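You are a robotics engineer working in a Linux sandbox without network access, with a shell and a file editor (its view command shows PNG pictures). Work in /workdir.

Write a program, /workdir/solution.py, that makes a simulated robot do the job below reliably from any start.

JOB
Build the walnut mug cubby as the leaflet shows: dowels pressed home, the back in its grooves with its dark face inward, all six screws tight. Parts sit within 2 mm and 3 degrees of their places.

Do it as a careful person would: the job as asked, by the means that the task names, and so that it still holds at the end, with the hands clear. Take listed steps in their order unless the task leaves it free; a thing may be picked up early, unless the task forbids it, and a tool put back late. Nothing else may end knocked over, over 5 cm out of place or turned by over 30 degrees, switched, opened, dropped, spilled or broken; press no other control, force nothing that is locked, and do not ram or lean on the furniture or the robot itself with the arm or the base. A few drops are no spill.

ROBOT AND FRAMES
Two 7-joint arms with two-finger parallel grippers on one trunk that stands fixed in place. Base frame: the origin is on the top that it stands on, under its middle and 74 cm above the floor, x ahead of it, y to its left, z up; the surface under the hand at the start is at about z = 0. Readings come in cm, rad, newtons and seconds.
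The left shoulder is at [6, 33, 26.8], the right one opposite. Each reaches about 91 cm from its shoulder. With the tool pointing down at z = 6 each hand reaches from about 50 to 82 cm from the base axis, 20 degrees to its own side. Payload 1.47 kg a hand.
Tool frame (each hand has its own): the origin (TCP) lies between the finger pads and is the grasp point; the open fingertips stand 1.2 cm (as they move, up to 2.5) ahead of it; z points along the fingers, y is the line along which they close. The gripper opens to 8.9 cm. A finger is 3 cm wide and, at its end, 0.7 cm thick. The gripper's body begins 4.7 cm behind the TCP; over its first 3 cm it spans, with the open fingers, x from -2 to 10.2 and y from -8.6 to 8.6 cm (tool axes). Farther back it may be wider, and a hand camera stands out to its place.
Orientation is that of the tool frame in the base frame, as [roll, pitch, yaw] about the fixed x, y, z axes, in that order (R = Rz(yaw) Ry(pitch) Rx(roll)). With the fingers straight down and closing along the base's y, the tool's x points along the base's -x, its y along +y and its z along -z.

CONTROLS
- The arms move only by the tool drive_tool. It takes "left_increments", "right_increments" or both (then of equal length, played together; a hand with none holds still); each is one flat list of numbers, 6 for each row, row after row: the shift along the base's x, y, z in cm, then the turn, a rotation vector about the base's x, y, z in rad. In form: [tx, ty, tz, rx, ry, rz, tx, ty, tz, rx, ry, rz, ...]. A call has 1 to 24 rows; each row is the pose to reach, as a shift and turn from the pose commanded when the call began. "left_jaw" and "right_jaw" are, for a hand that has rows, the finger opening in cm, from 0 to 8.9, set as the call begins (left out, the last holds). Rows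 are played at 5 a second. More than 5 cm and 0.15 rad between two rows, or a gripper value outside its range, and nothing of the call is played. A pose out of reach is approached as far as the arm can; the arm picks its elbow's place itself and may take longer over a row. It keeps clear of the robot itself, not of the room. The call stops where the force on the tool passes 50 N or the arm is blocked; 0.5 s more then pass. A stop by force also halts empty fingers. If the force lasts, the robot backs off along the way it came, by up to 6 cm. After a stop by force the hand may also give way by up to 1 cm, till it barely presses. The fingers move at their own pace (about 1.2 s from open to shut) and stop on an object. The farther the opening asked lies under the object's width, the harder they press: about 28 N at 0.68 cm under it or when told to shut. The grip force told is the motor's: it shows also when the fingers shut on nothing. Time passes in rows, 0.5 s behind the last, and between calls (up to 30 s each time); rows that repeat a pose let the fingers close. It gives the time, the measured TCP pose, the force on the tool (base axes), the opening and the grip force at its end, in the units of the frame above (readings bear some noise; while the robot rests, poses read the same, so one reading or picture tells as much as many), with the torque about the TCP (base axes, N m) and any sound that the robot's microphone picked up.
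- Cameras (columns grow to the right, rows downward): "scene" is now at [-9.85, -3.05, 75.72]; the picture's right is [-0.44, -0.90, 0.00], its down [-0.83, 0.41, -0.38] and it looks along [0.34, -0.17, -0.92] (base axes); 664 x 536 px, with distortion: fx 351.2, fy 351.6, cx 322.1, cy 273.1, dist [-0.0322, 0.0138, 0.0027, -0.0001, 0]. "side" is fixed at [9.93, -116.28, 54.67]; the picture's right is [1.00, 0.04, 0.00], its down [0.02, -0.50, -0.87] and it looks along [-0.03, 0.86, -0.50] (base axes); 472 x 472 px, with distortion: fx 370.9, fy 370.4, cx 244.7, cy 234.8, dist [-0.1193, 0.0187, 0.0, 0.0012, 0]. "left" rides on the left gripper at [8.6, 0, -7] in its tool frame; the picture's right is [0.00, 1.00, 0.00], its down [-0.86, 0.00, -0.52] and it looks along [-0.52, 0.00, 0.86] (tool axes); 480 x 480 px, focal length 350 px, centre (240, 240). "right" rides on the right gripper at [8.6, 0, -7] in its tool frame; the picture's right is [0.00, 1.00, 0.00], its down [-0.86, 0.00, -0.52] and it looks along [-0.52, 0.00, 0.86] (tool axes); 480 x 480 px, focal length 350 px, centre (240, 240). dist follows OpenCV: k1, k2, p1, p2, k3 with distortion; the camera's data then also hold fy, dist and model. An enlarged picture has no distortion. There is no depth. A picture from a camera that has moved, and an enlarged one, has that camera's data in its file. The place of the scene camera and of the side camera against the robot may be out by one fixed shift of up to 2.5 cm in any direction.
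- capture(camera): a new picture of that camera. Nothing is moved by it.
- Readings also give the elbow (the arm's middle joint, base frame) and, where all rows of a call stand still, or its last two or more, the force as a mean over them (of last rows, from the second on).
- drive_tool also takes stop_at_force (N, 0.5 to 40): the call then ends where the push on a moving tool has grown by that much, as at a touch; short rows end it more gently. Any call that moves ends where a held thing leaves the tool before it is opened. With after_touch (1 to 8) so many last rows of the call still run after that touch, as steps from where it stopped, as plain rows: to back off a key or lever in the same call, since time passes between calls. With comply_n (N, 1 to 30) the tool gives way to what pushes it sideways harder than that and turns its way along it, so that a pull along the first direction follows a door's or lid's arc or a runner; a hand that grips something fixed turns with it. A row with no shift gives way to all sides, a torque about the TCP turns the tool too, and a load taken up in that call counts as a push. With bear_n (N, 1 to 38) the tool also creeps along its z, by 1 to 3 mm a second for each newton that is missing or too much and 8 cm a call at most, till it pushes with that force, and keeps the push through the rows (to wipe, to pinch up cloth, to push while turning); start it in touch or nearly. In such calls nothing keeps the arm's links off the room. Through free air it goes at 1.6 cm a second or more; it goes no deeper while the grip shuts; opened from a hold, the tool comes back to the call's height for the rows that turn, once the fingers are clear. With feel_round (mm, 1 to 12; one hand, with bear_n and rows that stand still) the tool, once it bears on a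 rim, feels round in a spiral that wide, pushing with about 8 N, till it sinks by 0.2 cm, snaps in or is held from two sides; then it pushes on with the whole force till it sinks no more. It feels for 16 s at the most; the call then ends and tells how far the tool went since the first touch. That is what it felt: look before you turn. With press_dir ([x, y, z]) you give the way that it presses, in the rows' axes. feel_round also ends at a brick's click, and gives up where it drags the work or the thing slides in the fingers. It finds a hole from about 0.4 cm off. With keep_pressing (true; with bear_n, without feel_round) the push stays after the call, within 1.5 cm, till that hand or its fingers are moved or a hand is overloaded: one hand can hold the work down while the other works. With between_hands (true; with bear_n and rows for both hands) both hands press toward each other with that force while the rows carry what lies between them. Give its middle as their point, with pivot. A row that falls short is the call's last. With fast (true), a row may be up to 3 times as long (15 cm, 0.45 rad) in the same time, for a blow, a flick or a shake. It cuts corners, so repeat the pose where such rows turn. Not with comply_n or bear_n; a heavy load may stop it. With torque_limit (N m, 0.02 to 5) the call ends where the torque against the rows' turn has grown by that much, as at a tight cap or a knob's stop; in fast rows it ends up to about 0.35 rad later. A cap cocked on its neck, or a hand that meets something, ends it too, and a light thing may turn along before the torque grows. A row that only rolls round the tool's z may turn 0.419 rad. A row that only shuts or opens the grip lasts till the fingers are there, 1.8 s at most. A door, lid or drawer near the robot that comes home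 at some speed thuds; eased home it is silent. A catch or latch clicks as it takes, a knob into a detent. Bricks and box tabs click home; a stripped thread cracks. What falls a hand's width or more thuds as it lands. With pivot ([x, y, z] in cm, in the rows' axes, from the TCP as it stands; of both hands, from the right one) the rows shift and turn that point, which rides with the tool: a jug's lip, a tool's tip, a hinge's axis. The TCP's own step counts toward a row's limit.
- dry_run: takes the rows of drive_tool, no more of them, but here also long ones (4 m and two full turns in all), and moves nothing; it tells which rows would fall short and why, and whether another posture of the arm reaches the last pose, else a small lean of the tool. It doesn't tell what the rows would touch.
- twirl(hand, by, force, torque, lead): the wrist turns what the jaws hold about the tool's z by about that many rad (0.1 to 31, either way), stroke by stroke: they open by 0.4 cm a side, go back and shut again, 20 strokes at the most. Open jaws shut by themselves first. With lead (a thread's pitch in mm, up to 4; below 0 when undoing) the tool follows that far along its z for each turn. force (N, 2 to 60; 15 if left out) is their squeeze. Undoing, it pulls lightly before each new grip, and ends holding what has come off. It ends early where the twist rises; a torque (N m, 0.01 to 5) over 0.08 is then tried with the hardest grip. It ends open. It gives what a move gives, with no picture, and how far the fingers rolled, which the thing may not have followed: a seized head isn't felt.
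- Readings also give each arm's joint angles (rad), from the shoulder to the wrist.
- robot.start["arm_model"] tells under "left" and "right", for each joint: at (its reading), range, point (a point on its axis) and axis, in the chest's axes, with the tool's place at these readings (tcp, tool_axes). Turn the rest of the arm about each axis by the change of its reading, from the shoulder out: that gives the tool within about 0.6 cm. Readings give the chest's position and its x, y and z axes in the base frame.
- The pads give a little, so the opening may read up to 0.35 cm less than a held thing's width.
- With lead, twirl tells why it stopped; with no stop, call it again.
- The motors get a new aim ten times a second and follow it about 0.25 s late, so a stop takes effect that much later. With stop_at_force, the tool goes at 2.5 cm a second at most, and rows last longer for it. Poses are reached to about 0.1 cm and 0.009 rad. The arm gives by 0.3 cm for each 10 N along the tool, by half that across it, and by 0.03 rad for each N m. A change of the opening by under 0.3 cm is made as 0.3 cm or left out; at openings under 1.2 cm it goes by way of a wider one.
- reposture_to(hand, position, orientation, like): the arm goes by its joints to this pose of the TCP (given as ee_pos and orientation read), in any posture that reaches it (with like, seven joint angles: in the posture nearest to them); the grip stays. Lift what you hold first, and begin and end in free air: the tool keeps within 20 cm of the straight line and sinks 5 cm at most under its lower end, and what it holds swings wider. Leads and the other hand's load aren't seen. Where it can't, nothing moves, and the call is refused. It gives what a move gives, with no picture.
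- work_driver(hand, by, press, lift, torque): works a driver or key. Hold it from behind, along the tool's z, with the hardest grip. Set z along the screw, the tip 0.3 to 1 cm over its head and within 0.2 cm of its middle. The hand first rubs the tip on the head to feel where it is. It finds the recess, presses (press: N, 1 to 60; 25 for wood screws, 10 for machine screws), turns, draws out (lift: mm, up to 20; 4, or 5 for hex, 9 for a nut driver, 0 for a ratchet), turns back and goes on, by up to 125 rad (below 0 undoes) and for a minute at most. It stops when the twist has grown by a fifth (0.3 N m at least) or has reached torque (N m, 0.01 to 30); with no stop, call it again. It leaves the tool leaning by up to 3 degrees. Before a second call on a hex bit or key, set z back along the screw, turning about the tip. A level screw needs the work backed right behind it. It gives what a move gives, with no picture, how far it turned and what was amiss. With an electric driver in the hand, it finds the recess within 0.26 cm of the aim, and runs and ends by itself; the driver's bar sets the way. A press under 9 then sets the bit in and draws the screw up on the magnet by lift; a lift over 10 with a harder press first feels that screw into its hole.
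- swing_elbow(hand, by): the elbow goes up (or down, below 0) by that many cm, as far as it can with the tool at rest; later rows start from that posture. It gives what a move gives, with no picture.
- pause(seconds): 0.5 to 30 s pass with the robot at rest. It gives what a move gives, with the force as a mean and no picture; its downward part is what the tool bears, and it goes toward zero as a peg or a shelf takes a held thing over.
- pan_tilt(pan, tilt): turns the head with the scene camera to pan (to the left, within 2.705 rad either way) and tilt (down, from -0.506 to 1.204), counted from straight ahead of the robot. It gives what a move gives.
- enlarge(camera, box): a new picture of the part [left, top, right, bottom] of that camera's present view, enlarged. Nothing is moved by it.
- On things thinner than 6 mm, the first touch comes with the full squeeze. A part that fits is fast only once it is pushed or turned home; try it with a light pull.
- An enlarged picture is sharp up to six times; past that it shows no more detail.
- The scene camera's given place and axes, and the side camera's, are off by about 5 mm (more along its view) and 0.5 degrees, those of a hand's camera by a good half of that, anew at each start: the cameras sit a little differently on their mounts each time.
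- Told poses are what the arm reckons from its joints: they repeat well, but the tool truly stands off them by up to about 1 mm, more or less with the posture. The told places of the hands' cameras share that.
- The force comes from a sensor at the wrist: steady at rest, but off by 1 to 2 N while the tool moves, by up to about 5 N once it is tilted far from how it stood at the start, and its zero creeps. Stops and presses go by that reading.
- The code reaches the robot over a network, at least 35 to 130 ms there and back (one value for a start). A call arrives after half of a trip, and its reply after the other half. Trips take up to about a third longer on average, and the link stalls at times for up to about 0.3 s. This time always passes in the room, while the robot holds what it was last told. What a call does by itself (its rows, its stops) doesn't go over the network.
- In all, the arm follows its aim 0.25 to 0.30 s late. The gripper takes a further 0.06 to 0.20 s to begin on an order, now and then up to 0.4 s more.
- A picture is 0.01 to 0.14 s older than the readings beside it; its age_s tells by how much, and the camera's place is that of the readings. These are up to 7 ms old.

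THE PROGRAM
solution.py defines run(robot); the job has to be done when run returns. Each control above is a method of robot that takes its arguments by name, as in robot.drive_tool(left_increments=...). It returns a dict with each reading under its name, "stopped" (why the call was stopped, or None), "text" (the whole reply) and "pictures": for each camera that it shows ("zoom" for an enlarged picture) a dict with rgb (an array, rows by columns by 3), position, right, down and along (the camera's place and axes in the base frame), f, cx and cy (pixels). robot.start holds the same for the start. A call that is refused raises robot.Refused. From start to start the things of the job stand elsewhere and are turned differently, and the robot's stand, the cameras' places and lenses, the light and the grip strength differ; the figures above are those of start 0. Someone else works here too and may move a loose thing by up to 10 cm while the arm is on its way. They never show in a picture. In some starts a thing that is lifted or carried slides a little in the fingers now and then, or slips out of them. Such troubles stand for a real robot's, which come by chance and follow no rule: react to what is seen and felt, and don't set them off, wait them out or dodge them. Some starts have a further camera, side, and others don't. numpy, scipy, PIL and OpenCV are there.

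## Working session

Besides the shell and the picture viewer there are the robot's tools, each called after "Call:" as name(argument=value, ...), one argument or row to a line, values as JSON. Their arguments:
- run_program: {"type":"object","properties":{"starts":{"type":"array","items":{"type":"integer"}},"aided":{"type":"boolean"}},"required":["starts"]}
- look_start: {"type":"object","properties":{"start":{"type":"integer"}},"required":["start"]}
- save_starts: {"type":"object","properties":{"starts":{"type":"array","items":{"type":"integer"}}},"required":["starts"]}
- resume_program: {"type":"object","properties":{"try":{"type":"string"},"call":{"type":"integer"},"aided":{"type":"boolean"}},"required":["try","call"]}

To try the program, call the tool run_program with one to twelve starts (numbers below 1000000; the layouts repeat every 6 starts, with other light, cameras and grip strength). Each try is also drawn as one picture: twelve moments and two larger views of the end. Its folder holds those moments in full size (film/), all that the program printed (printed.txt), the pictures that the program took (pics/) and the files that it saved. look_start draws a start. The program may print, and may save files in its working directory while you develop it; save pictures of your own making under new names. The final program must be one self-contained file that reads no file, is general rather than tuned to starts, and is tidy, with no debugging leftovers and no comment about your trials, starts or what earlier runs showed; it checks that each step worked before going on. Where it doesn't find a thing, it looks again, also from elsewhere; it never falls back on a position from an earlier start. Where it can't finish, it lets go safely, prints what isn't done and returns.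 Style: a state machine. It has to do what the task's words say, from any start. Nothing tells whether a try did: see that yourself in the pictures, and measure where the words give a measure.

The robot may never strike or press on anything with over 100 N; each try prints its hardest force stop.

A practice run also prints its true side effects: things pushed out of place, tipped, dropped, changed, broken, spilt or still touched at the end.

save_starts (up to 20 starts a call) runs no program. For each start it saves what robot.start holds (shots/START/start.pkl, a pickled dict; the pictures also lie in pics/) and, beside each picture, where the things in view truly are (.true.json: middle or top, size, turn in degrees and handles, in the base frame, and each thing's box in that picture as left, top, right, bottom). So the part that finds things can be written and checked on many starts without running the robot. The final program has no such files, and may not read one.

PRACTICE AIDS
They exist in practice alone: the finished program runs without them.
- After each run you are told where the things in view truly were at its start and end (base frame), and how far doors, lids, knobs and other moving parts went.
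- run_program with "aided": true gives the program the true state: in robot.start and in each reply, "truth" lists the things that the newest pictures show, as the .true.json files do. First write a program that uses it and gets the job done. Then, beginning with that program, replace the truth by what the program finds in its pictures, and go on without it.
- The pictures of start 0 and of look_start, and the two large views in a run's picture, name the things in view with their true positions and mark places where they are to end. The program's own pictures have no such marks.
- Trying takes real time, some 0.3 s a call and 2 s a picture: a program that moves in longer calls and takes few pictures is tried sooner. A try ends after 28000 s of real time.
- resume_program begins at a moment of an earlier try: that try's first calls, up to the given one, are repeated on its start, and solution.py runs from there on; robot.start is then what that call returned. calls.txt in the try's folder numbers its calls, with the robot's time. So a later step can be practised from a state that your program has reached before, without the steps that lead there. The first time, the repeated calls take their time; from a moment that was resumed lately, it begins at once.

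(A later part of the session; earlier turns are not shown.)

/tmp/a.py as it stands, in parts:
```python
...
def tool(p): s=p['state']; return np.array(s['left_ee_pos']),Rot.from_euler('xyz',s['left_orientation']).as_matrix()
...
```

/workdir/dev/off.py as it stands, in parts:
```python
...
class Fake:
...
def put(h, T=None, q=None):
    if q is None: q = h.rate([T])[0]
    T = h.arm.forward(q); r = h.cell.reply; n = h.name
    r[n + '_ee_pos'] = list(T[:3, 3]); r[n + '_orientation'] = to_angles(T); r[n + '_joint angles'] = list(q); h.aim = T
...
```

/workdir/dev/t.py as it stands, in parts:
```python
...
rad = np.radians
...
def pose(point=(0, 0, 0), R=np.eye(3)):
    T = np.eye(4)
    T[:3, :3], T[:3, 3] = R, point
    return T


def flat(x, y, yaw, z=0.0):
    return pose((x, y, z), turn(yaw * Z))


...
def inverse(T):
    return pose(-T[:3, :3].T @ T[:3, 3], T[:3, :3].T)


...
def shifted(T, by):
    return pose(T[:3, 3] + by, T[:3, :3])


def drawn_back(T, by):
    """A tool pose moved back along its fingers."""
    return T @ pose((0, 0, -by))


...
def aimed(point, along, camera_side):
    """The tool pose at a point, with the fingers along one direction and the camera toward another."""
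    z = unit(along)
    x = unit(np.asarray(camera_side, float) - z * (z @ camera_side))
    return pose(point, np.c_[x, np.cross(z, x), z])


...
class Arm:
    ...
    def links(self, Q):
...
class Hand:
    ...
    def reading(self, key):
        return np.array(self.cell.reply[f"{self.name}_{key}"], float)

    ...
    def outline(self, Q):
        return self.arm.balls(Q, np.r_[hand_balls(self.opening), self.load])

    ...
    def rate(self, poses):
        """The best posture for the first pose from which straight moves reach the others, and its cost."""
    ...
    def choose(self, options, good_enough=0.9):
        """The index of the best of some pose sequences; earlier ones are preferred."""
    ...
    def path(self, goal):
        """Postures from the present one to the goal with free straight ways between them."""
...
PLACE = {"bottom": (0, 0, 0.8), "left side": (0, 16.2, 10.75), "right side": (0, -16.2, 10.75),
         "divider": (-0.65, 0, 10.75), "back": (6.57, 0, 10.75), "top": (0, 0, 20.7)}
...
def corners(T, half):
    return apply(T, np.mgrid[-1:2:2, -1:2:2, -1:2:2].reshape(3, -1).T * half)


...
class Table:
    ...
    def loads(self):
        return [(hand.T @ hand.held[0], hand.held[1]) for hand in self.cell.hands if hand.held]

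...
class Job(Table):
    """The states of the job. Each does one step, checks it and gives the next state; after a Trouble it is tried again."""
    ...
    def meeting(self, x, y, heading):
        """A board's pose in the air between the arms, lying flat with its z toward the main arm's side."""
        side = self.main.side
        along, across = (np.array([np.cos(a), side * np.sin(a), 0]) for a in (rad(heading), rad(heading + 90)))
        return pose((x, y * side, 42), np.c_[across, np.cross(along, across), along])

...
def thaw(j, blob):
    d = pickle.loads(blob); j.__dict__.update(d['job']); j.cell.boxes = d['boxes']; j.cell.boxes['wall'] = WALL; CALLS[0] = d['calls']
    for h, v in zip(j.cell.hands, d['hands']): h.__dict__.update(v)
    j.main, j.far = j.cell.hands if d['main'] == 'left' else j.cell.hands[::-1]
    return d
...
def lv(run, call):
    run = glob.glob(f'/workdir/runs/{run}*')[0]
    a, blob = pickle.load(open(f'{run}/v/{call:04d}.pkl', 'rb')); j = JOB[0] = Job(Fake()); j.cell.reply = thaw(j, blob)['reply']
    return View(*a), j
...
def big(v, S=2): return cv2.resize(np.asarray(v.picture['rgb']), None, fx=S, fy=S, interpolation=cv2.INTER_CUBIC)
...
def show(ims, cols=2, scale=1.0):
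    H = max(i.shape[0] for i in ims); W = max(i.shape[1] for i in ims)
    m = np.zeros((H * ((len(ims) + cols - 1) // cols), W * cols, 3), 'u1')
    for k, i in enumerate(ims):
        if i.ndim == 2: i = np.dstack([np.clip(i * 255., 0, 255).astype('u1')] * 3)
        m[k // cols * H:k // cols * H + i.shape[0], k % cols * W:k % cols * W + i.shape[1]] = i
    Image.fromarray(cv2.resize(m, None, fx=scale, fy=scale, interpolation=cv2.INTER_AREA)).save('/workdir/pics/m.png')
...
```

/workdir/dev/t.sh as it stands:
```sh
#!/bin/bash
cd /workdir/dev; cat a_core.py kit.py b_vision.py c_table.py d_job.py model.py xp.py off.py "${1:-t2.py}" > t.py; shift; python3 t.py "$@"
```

View /workdir/pics/m.png

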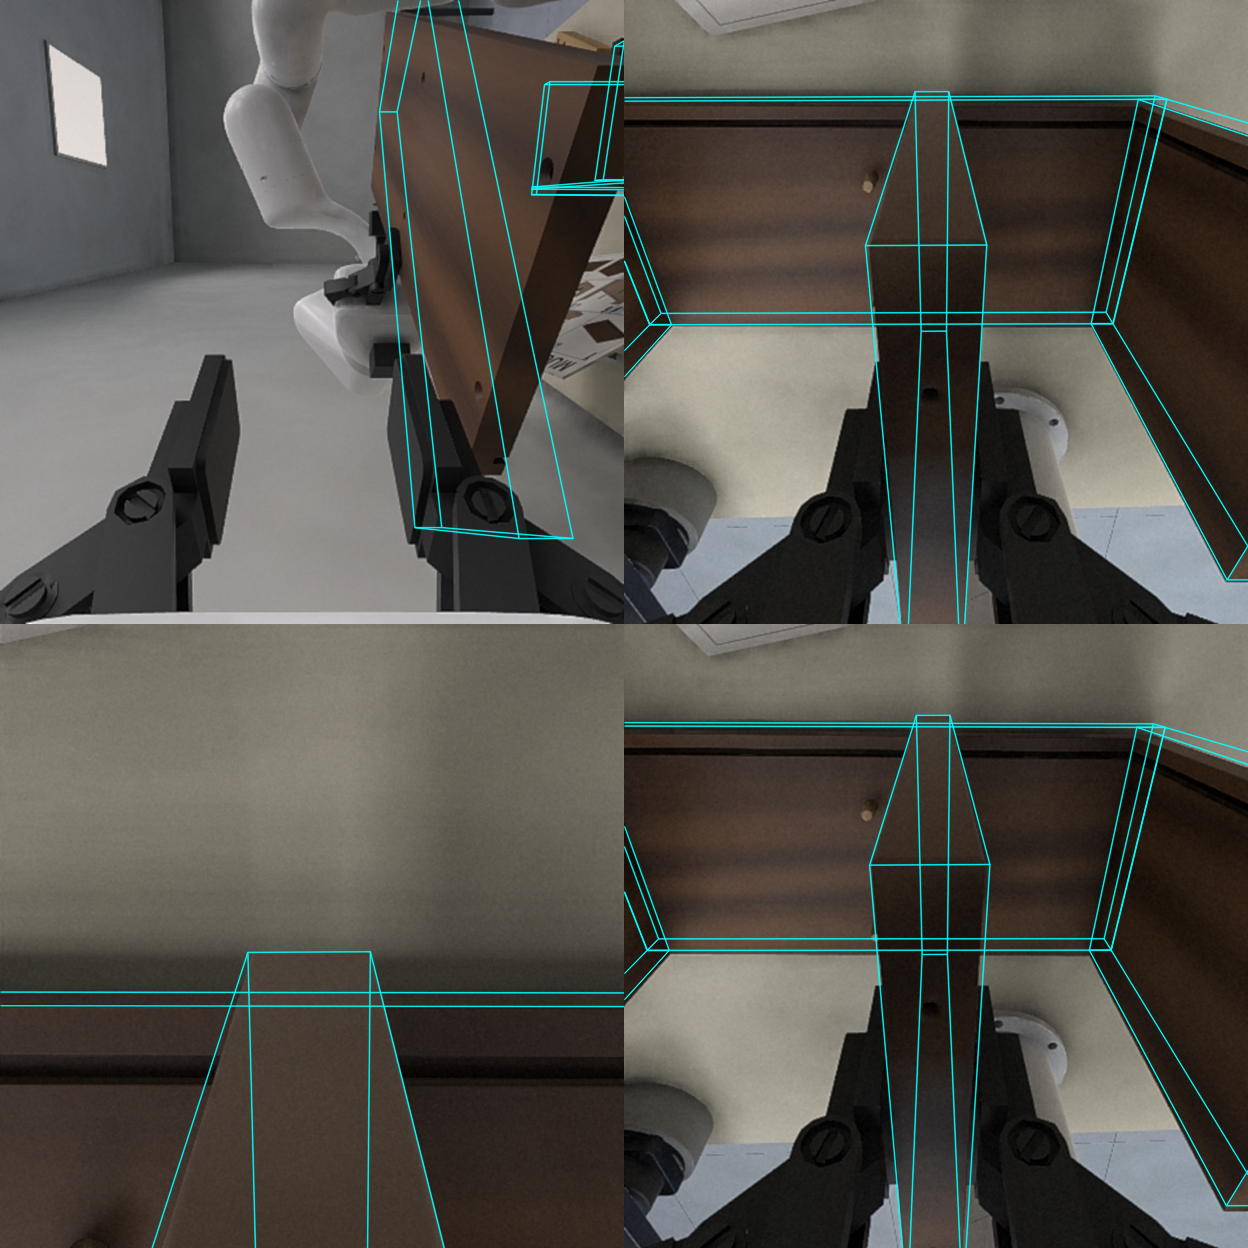

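```bash
cd /workdir/dev; cat >> off.py <<'E'
def lst(run, name, k=0):
    f = sorted(glob.glob(glob.glob(f'/workdir/runs/{run}*')[0] + f'/s/*{name}*.pkl'))[k]
    j = JOB[0] = Job(Fake()); j.cell.reply = thaw(j, open(f, 'rb').read())['reply']; return j
E
cat > t2.py <<'E'
def lever(h,Q):
    R,_=h.arm.links(Q); A=R[:,-1]@h.arm.tool[:3,:3]; g=-A[:,2]; r=h.held[0][:3,3]
    return np.cross(r,g)[:,1]*np.prod(h.held[1])*8*6.1e-5
def prof(h,goal):
    way=h.path(goal); Q=np.concatenate([np.linspace(a,b,12) for a,b in zip(way,way[1:])]); L=lever(h,Q)
    print('   ',[w.round(1).tolist() for w in way],'\n    twist',L[::2].round(2))
j=lst('053','pass_top'); h=j.main; print(h.reading('grasp_force'), h.force, h.reading('ft_torque')); side=h.side
holds=[T@inverse(h.held[0]) for T in [flat(38, 0, rad(55) * side, 44), flat(36, 8 * side, rad(60) * side, 44)]]
T=holds[h.choose([[T,drawn_back(T,8)] for T in holds])]; prof(h,h.rate([T,drawn_back(T,8)])[0])
for k in range(3):
    j=lst('053','pass_foot',k); h=j.main; print(j.part,h.reading('grasp_force'),h.force)
    holds=[T@inverse(h.held[0]) for T in [j.meeting(43, 0, 75), j.meeting(43, -8, 60)]]
    T=holds[h.choose([[T,drawn_back(T,8)] for T in holds])]; prof(h,h.rate([T,drawn_back(T,8)])[0])
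    j=lst('053','pass_head',k); h=j.far
    holds=[T@inverse(h.held[0]) for T in [j.meeting(43, 0, 90), j.meeting(43, -8, 90)]]
    T=holds[h.choose([[T,drawn_back(T,8)] for T in holds])]; prof(h,h.rate([T,drawn_back(T,8)])[0])
    j=lst('053','set_upright',k); h=j.main; f=j.far; put(f,aimed(f.base+(24,8*f.side,48),-Z,X))
    T=j.place['cubby']@pose(PLACE[j.part])@inverse(h.held[0]); T=shifted(T,(2.2,4*(np.sign(PLACE[j.part][1]) or h.side),0)); prof(h,h.rate([drawn_back(T,4),T])[0])
E
./t.sh t2.py
```

```text
27.8 [ 3.7 -6.3 -8.9] [-0.64 -0.52  1.17]
    [[1.2, 0.6, 0.0, 0.8, -0.0, 1.7, 1.1], [0.9, 0.4, 0.0, 0.6, 0.2, 2.0, 1.5], [0.1, 0.2, 0.0, 1.8, 1.3, 2.0, 2.7]] 
    twist [-0.    0.01  0.02  0.03  0.04  0.06  0.06  0.12  0.15  0.15  0.11  0.04]
left side 27.8 [ 0.1  0.6 -3. ]
    [[1.2, 0.3, -0.0, 1.2, 0.0, 1.6, 1.0], [1.1, -0.8, -0.0, 2.5, -1.8, 0.8, -2.9], [1.1, -0.7, 0.0, 2.7, -1.9, 0.9, -2.6]] 
    twist [ 0.04  0.    0.05  0.14  0.17  0.08  0.   -0.   -0.   -0.   -0.   -0.  ]
    [[0.2, -0.6, -0.0, 2.6, 1.8, 1.1, -0.5], [0.0, -0.3, 0.0, 2.4, 1.6, 1.5, -0.5]] 
    twist [-0. -0. -0. -0. -0. -0.]
    [[0.1, -0.3, -0.1, 2.4, 1.6, 1.5, 2.6], [0.0, -0.3, -0.1, 2.4, 1.2, 1.4, 2.2], [-0.0, -0.3, -0.0, 2.4, 0.8, 1.4, 1.9], [0.4, -0.4, -0.0, 2.4, 0.4, 1.2, 1.2], [0.9, -0.3, 0.0, 2.3, 0.0, 1.1, 0.9]] 
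    twist [0.   0.02 0.04 0.05 0.07 0.08 0.09 0.1  0.1  0.1  0.1  0.1  0.1  0.11 0.11 0.11 0.1  0.09 0.08 0.07 0.05 0.04 0.03 0.01]
right side 28.2 [ 0.5  0.1 -3.1]
    [[1.1, -0.0, -0.0, 1.6, 0.0, 1.6, 0.9], [1.1, 0.2, -0.0, 1.0, 0.0, 1.9, 0.9], [1.2, -0.8, -0.0, 2.6, -1.7, 0.9, -2.9], [1.2, -0.8, 0.0, 2.7, -1.9, 1.0, -2.6]] 
    twist [ 0.04  0.04  0.04  0.04  0.04  0.04  0.04  0.    0.06  0.17  0.22  0.1  -0.   -0.   -0.   -0.   -0.   -0.  ]
    [[0.2, -0.5, -0.1, 2.6, 1.8, 1.2, -0.5], [0.0, -0.2, 0.0, 2.3, 1.6, 1.6, -0.5]] 
    twist [ 0.  0. -0. -0. -0.  0.]
    [[0.1, -0.3, -0.1, 2.4, 1.6, 1.5, 2.6], [-0.5, -0.5, 0.0, 1.7, -0.0, 1.9, -0.4], [-0.5, -0.7, 0.0, 2.7, -0.0, 1.2, -0.4]] 
    twist [-0.    0.13  0.18  0.14  0.06  0.01  0.01  0.01  0.01  0.01  0.01  0.01]
divider 27.5 [ 0.6  0.7 -3. ]
    [[0.4, 0.2, 0.8, 1.5, -0.1, 1.5, 1.0], [0.8, 0.5, 0.8, 0.6, -0.4, 2.1, 1.1], [1.1, -0.7, -0.0, 2.5, -1.8, 0.8, -2.9], [1.1, -0.7, 0.0, 2.7, -1.9, 0.9, -2.6]] 
    twist [ 0.04  0.03  0.03  0.03  0.03  0.03  0.04 -0.01  0.04  0.13  0.15  0.07 -0.   -0.   -0.   -0.   -0.   -0.  ]
    [[0.2, -0.6, -0.0, 2.6, 1.8, 1.1, -0.5], [0.0, -0.2, 0.0, 2.4, 1.6, 1.5, -0.5]] 
    twist [ 0.  0.  0. -0. -0.  0.]
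    [[0.2, -0.3, -0.2, 2.4, 1.6, 1.5, 2.6], [0.2, -0.6, 0.0, 1.8, -0.0, 2.0, 0.2], [0.2, -0.9, 0.0, 2.7, -0.0, 1.3, 0.2]] 
    twist [-0.    0.1   0.15  0.14  0.08  0.03  0.01  0.01  0.01  0.01  0.01  0.01]
```

```bash
cd /workdir/dev; grep -n 'STOP\|SOUND\|sweep' ../runs/053_start6/log.txt | cut -c1-200; sed -n '652,660p' ../runs/053_start6/calls.txt | cut -c1-250; cat > t2.py <<'E'
j=lst('053','pass_top'); h=j.main; f=j.far
print(h.T, h.aim, h.q, f.q, f.T[:3,3]); print(corners(*j.loads()[0]))
P,r=h.outline(h.q); O,ro=f.outline(f.q)
d=np.linalg.norm(P[0][:,None]-O[0][None],axis=-1)-r[:,None]-ro; a,b=np.unravel_index(d.argmin(),d.shape); print(d.min(),P[0][a],O[0][b],b)
print(O[0][:12])
ims=[]
for c in (646,650):
    v,j=lv('053',c); ims.append(big(v,1.3))
show(ims,2,1)
E
./t.sh t2.py; ls ../runs/053_start6/film
```

```text
652 1152.0 s drive_tool
653 1154.6 s drive_tool
654 1156.0 s drive_tool
655 1157.8 s drive_tool
656 1160.4 s drive_tool
657 1161.2 s drive_tool
658 1164.9 s drive_tool
659 1169.9 s drive_tool
660 1170.7 s drive_tool
[[ 0.988  0.151  0.006 25.43 ]
 [ 0.151 -0.988 -0.008 23.63 ]
 [ 0.005  0.009 -1.    37.57 ]
 [ 0.     0.     0.     1.   ]] [[ 0.989  0.146  0.    25.391]
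 [ 0.146 -0.989  0.    23.654]
 [ 0.    -0.    -1.    37.602]
 [ 0.     0.     0.     1.   ]] [ 1.22   0.557  0.045  0.845 -0.033  1.745  1.1  ] [-0.145 -0.604 -0.093  1.831 -0.052  1.908 -0.241] [29.98 40.93 47.99]
[[42.204 26.89  24.025]
 [42.446 25.309 24.039]
 [ 8.596 21.742 23.855]
 [ 8.838 20.161 23.869]
 [42.11  27.006 39.024]
 [42.352 25.425 39.038]
 [ 8.502 21.858 38.854]
 [ 8.745 20.277 38.868]]
0.9849066784043279 [ 9.505 21.105 26.927] [ 6.636 28.556 26.81 ] 4
[[ 5.987 33.009  2.681]
 [ 5.987 33.009  9.383]
 [ 5.987 33.009 16.086]
 [ 5.987 33.009 21.448]
 [ 6.636 28.556 26.81 ]
 [ 5.338 37.462 26.81 ]
 [ 1.047 32.29  34.045]
 [-3.07  31.691 40.074]
 [-7.187 31.092 46.103]
 [-5.302 27.333 54.134]
 [-7.274 36.101 53.659]
 [-8.909 31.522 61.195]]
00_0s.png
01_54s.png
02_91s.png
03_133s.png
04_188s.png
05_268s.png
06_413s.png
07_575s.png
08_747s.png
09_881s.png
10_1030s.png
11_1190s.png
```

View /workdir/pics/m.png

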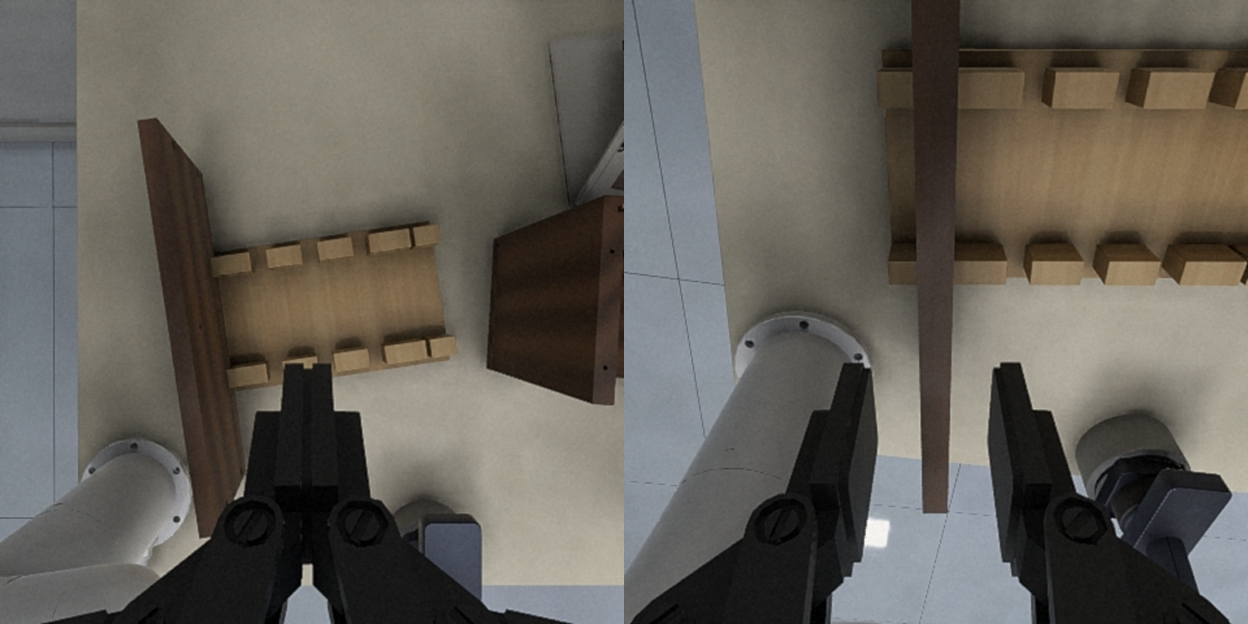

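```bash
cd /workdir/dev; cat > t2.py <<'E'
def circles(im, proj, P, r, S):
    for p, rr in zip(P, r):
        u, d, f = proj(p)
        if d > 8: cv2.circle(im, tuple(int(x * S) for x in u), int(S * f * rr / d), (0, 255, 255), 1, cv2.LINE_AA)
ims=[]
for k,cam in ((0,'side'),(0,'scene'),(1,'side'),(1,'scene')):
    j=Job(Fake(k)); p=j.cell.robot.start['pictures'][cam]; S=640/p['rgb'].shape[0]
    im=cv2.resize(p['rgb'],None,fx=S,fy=S,interpolation=cv2.INTER_CUBIC)
    def proj(q):
        v=q-np.array(p['position']); d=v@p['along']; x,y=v@p['right']/d,v@p['down']/d; k1=p.get('dist',[0])[0]; s=1+k1*(x*x+y*y)
        return (p['cx']+p['f']*x*s,p['cy']+p['f']*y*s),d,p['f']
    for h in j.cell.hands:
        P,r=h.outline(h.q); circles(im,proj,P[0][:20],r,S)
    ims.append(im)
show(ims,2,1)
E
./t.sh t2.py
```

```text
(no output)
```

View /workdir/pics/m.png

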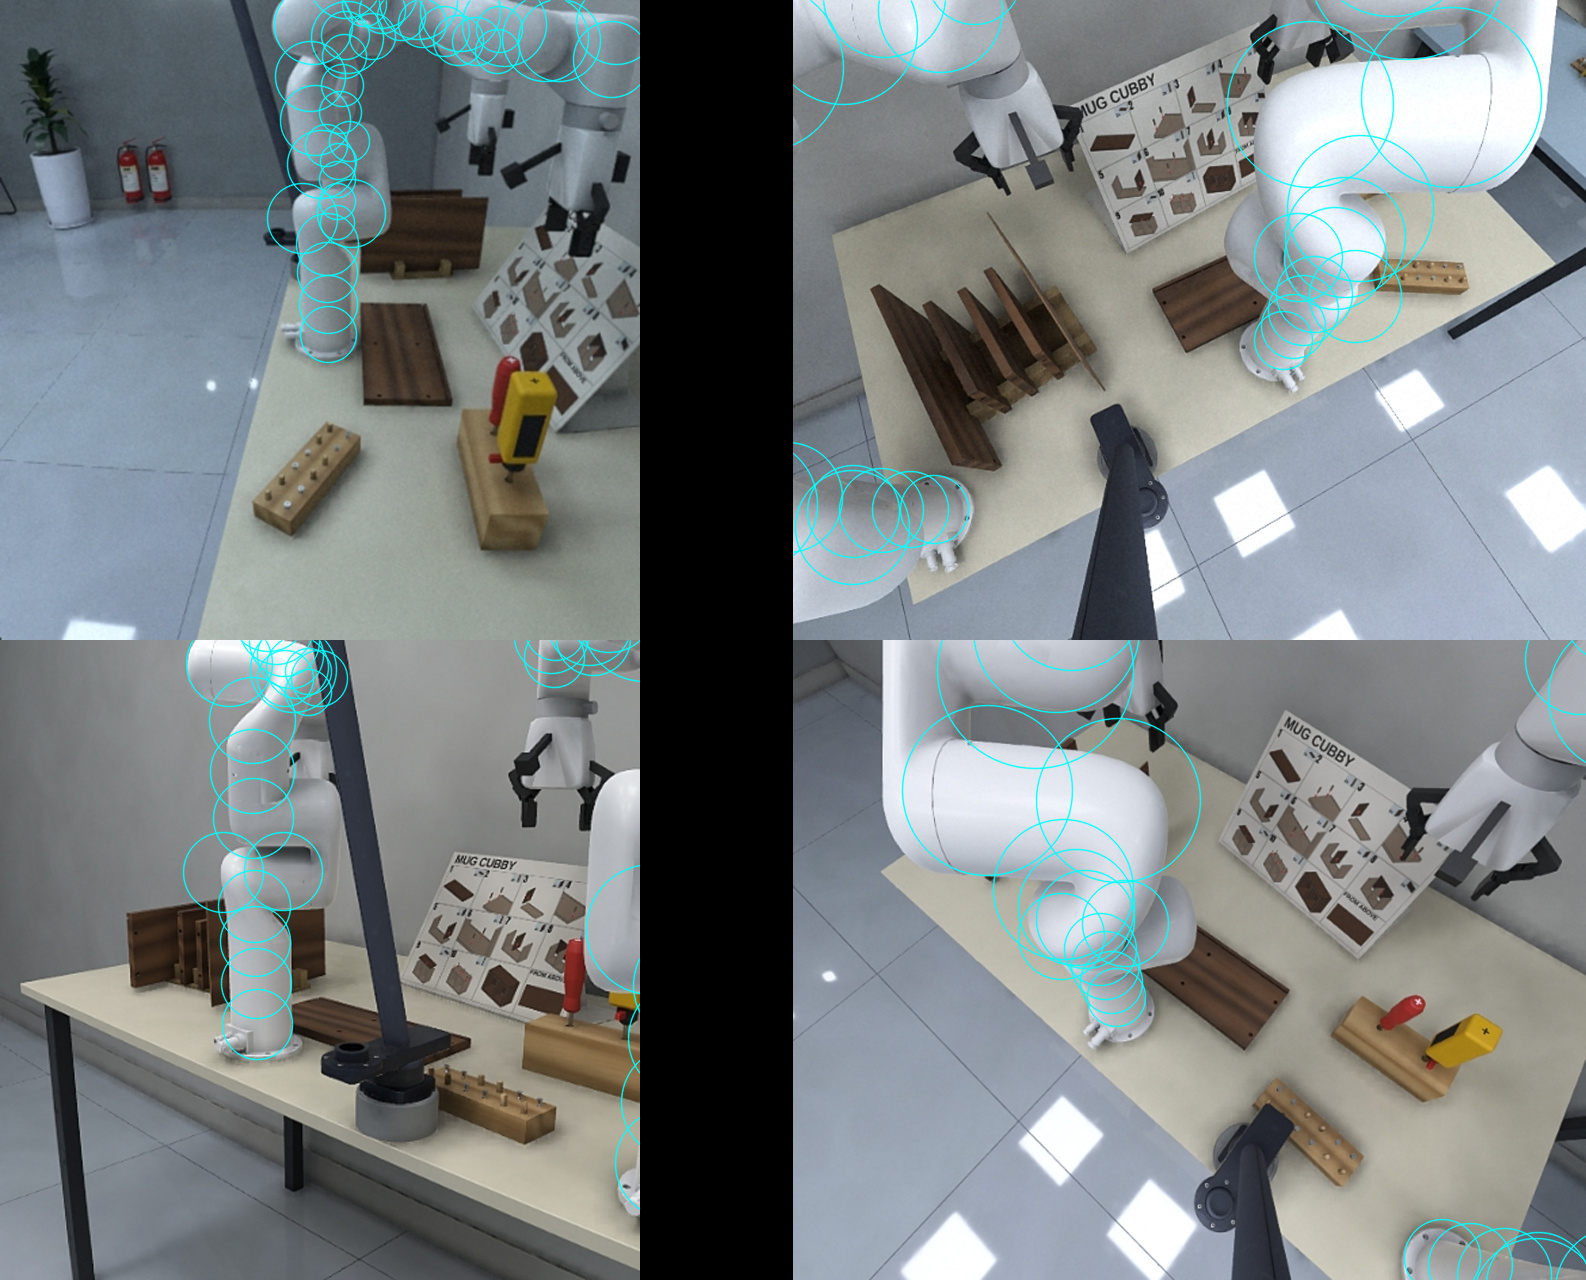

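```bash
cd /workdir/dev; ls -la; wc -l *.py
```

```text
total 260
drwxr-xr-x 3 agent agent  4096 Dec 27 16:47 .
drwxr-xr-x 7 agent agent  4096 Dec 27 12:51 ..
-rw-r--r-- 1 agent agent 23936 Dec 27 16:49 a_core.py
-rw-r--r-- 1 agent agent 17751 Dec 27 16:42 b_vision.py
-rw-r--r-- 1 agent agent 11675 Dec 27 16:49 c_table.py
-rw-r--r-- 1 agent agent 30852 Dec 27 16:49 d_job.py
-rw-r--r-- 1 agent agent   352 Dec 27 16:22 hop.py
-rwxr-xr-x 1 agent agent   284 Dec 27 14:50 hop.sh
-rw-r--r-- 1 agent agent  3319 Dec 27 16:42 kit.py
-rwxr-xr-x 1 agent agent   184 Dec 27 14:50 last.sh
-rw-r--r-- 1 agent agent   242 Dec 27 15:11 lastv.py
-rwxr-xr-x 1 agent agent   125 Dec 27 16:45 mk.sh
-rw-r--r-- 1 agent agent  1528 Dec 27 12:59 model.py
-rw-r--r-- 1 agent agent   434 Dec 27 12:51 mont.py
-rw-r--r-- 1 agent agent  3601 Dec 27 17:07 off.py
drwxr-xr-x 2 agent agent  4096 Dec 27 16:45 old
-rw-r--r-- 1 agent agent 97919 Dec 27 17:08 t.py
-rwxr-xr-x 1 agent agent   151 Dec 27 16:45 t.sh
-rw-r--r-- 1 agent agent   755 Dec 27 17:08 t2.py
-rw-r--r-- 1 agent agent   249 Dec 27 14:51 up.txt
-rw-r--r-- 1 agent agent  4502 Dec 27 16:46 xp.py
   561 a_core.py
   336 b_vision.py
   204 c_table.py
   662 d_job.py
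     6 hop.py
    59 kit.py
     4 lastv.py
     1 model.py
     9 mont.py
    58 off.py
  1974 t.py
    15 t2.py
    78 xp.py
  3967 total
```

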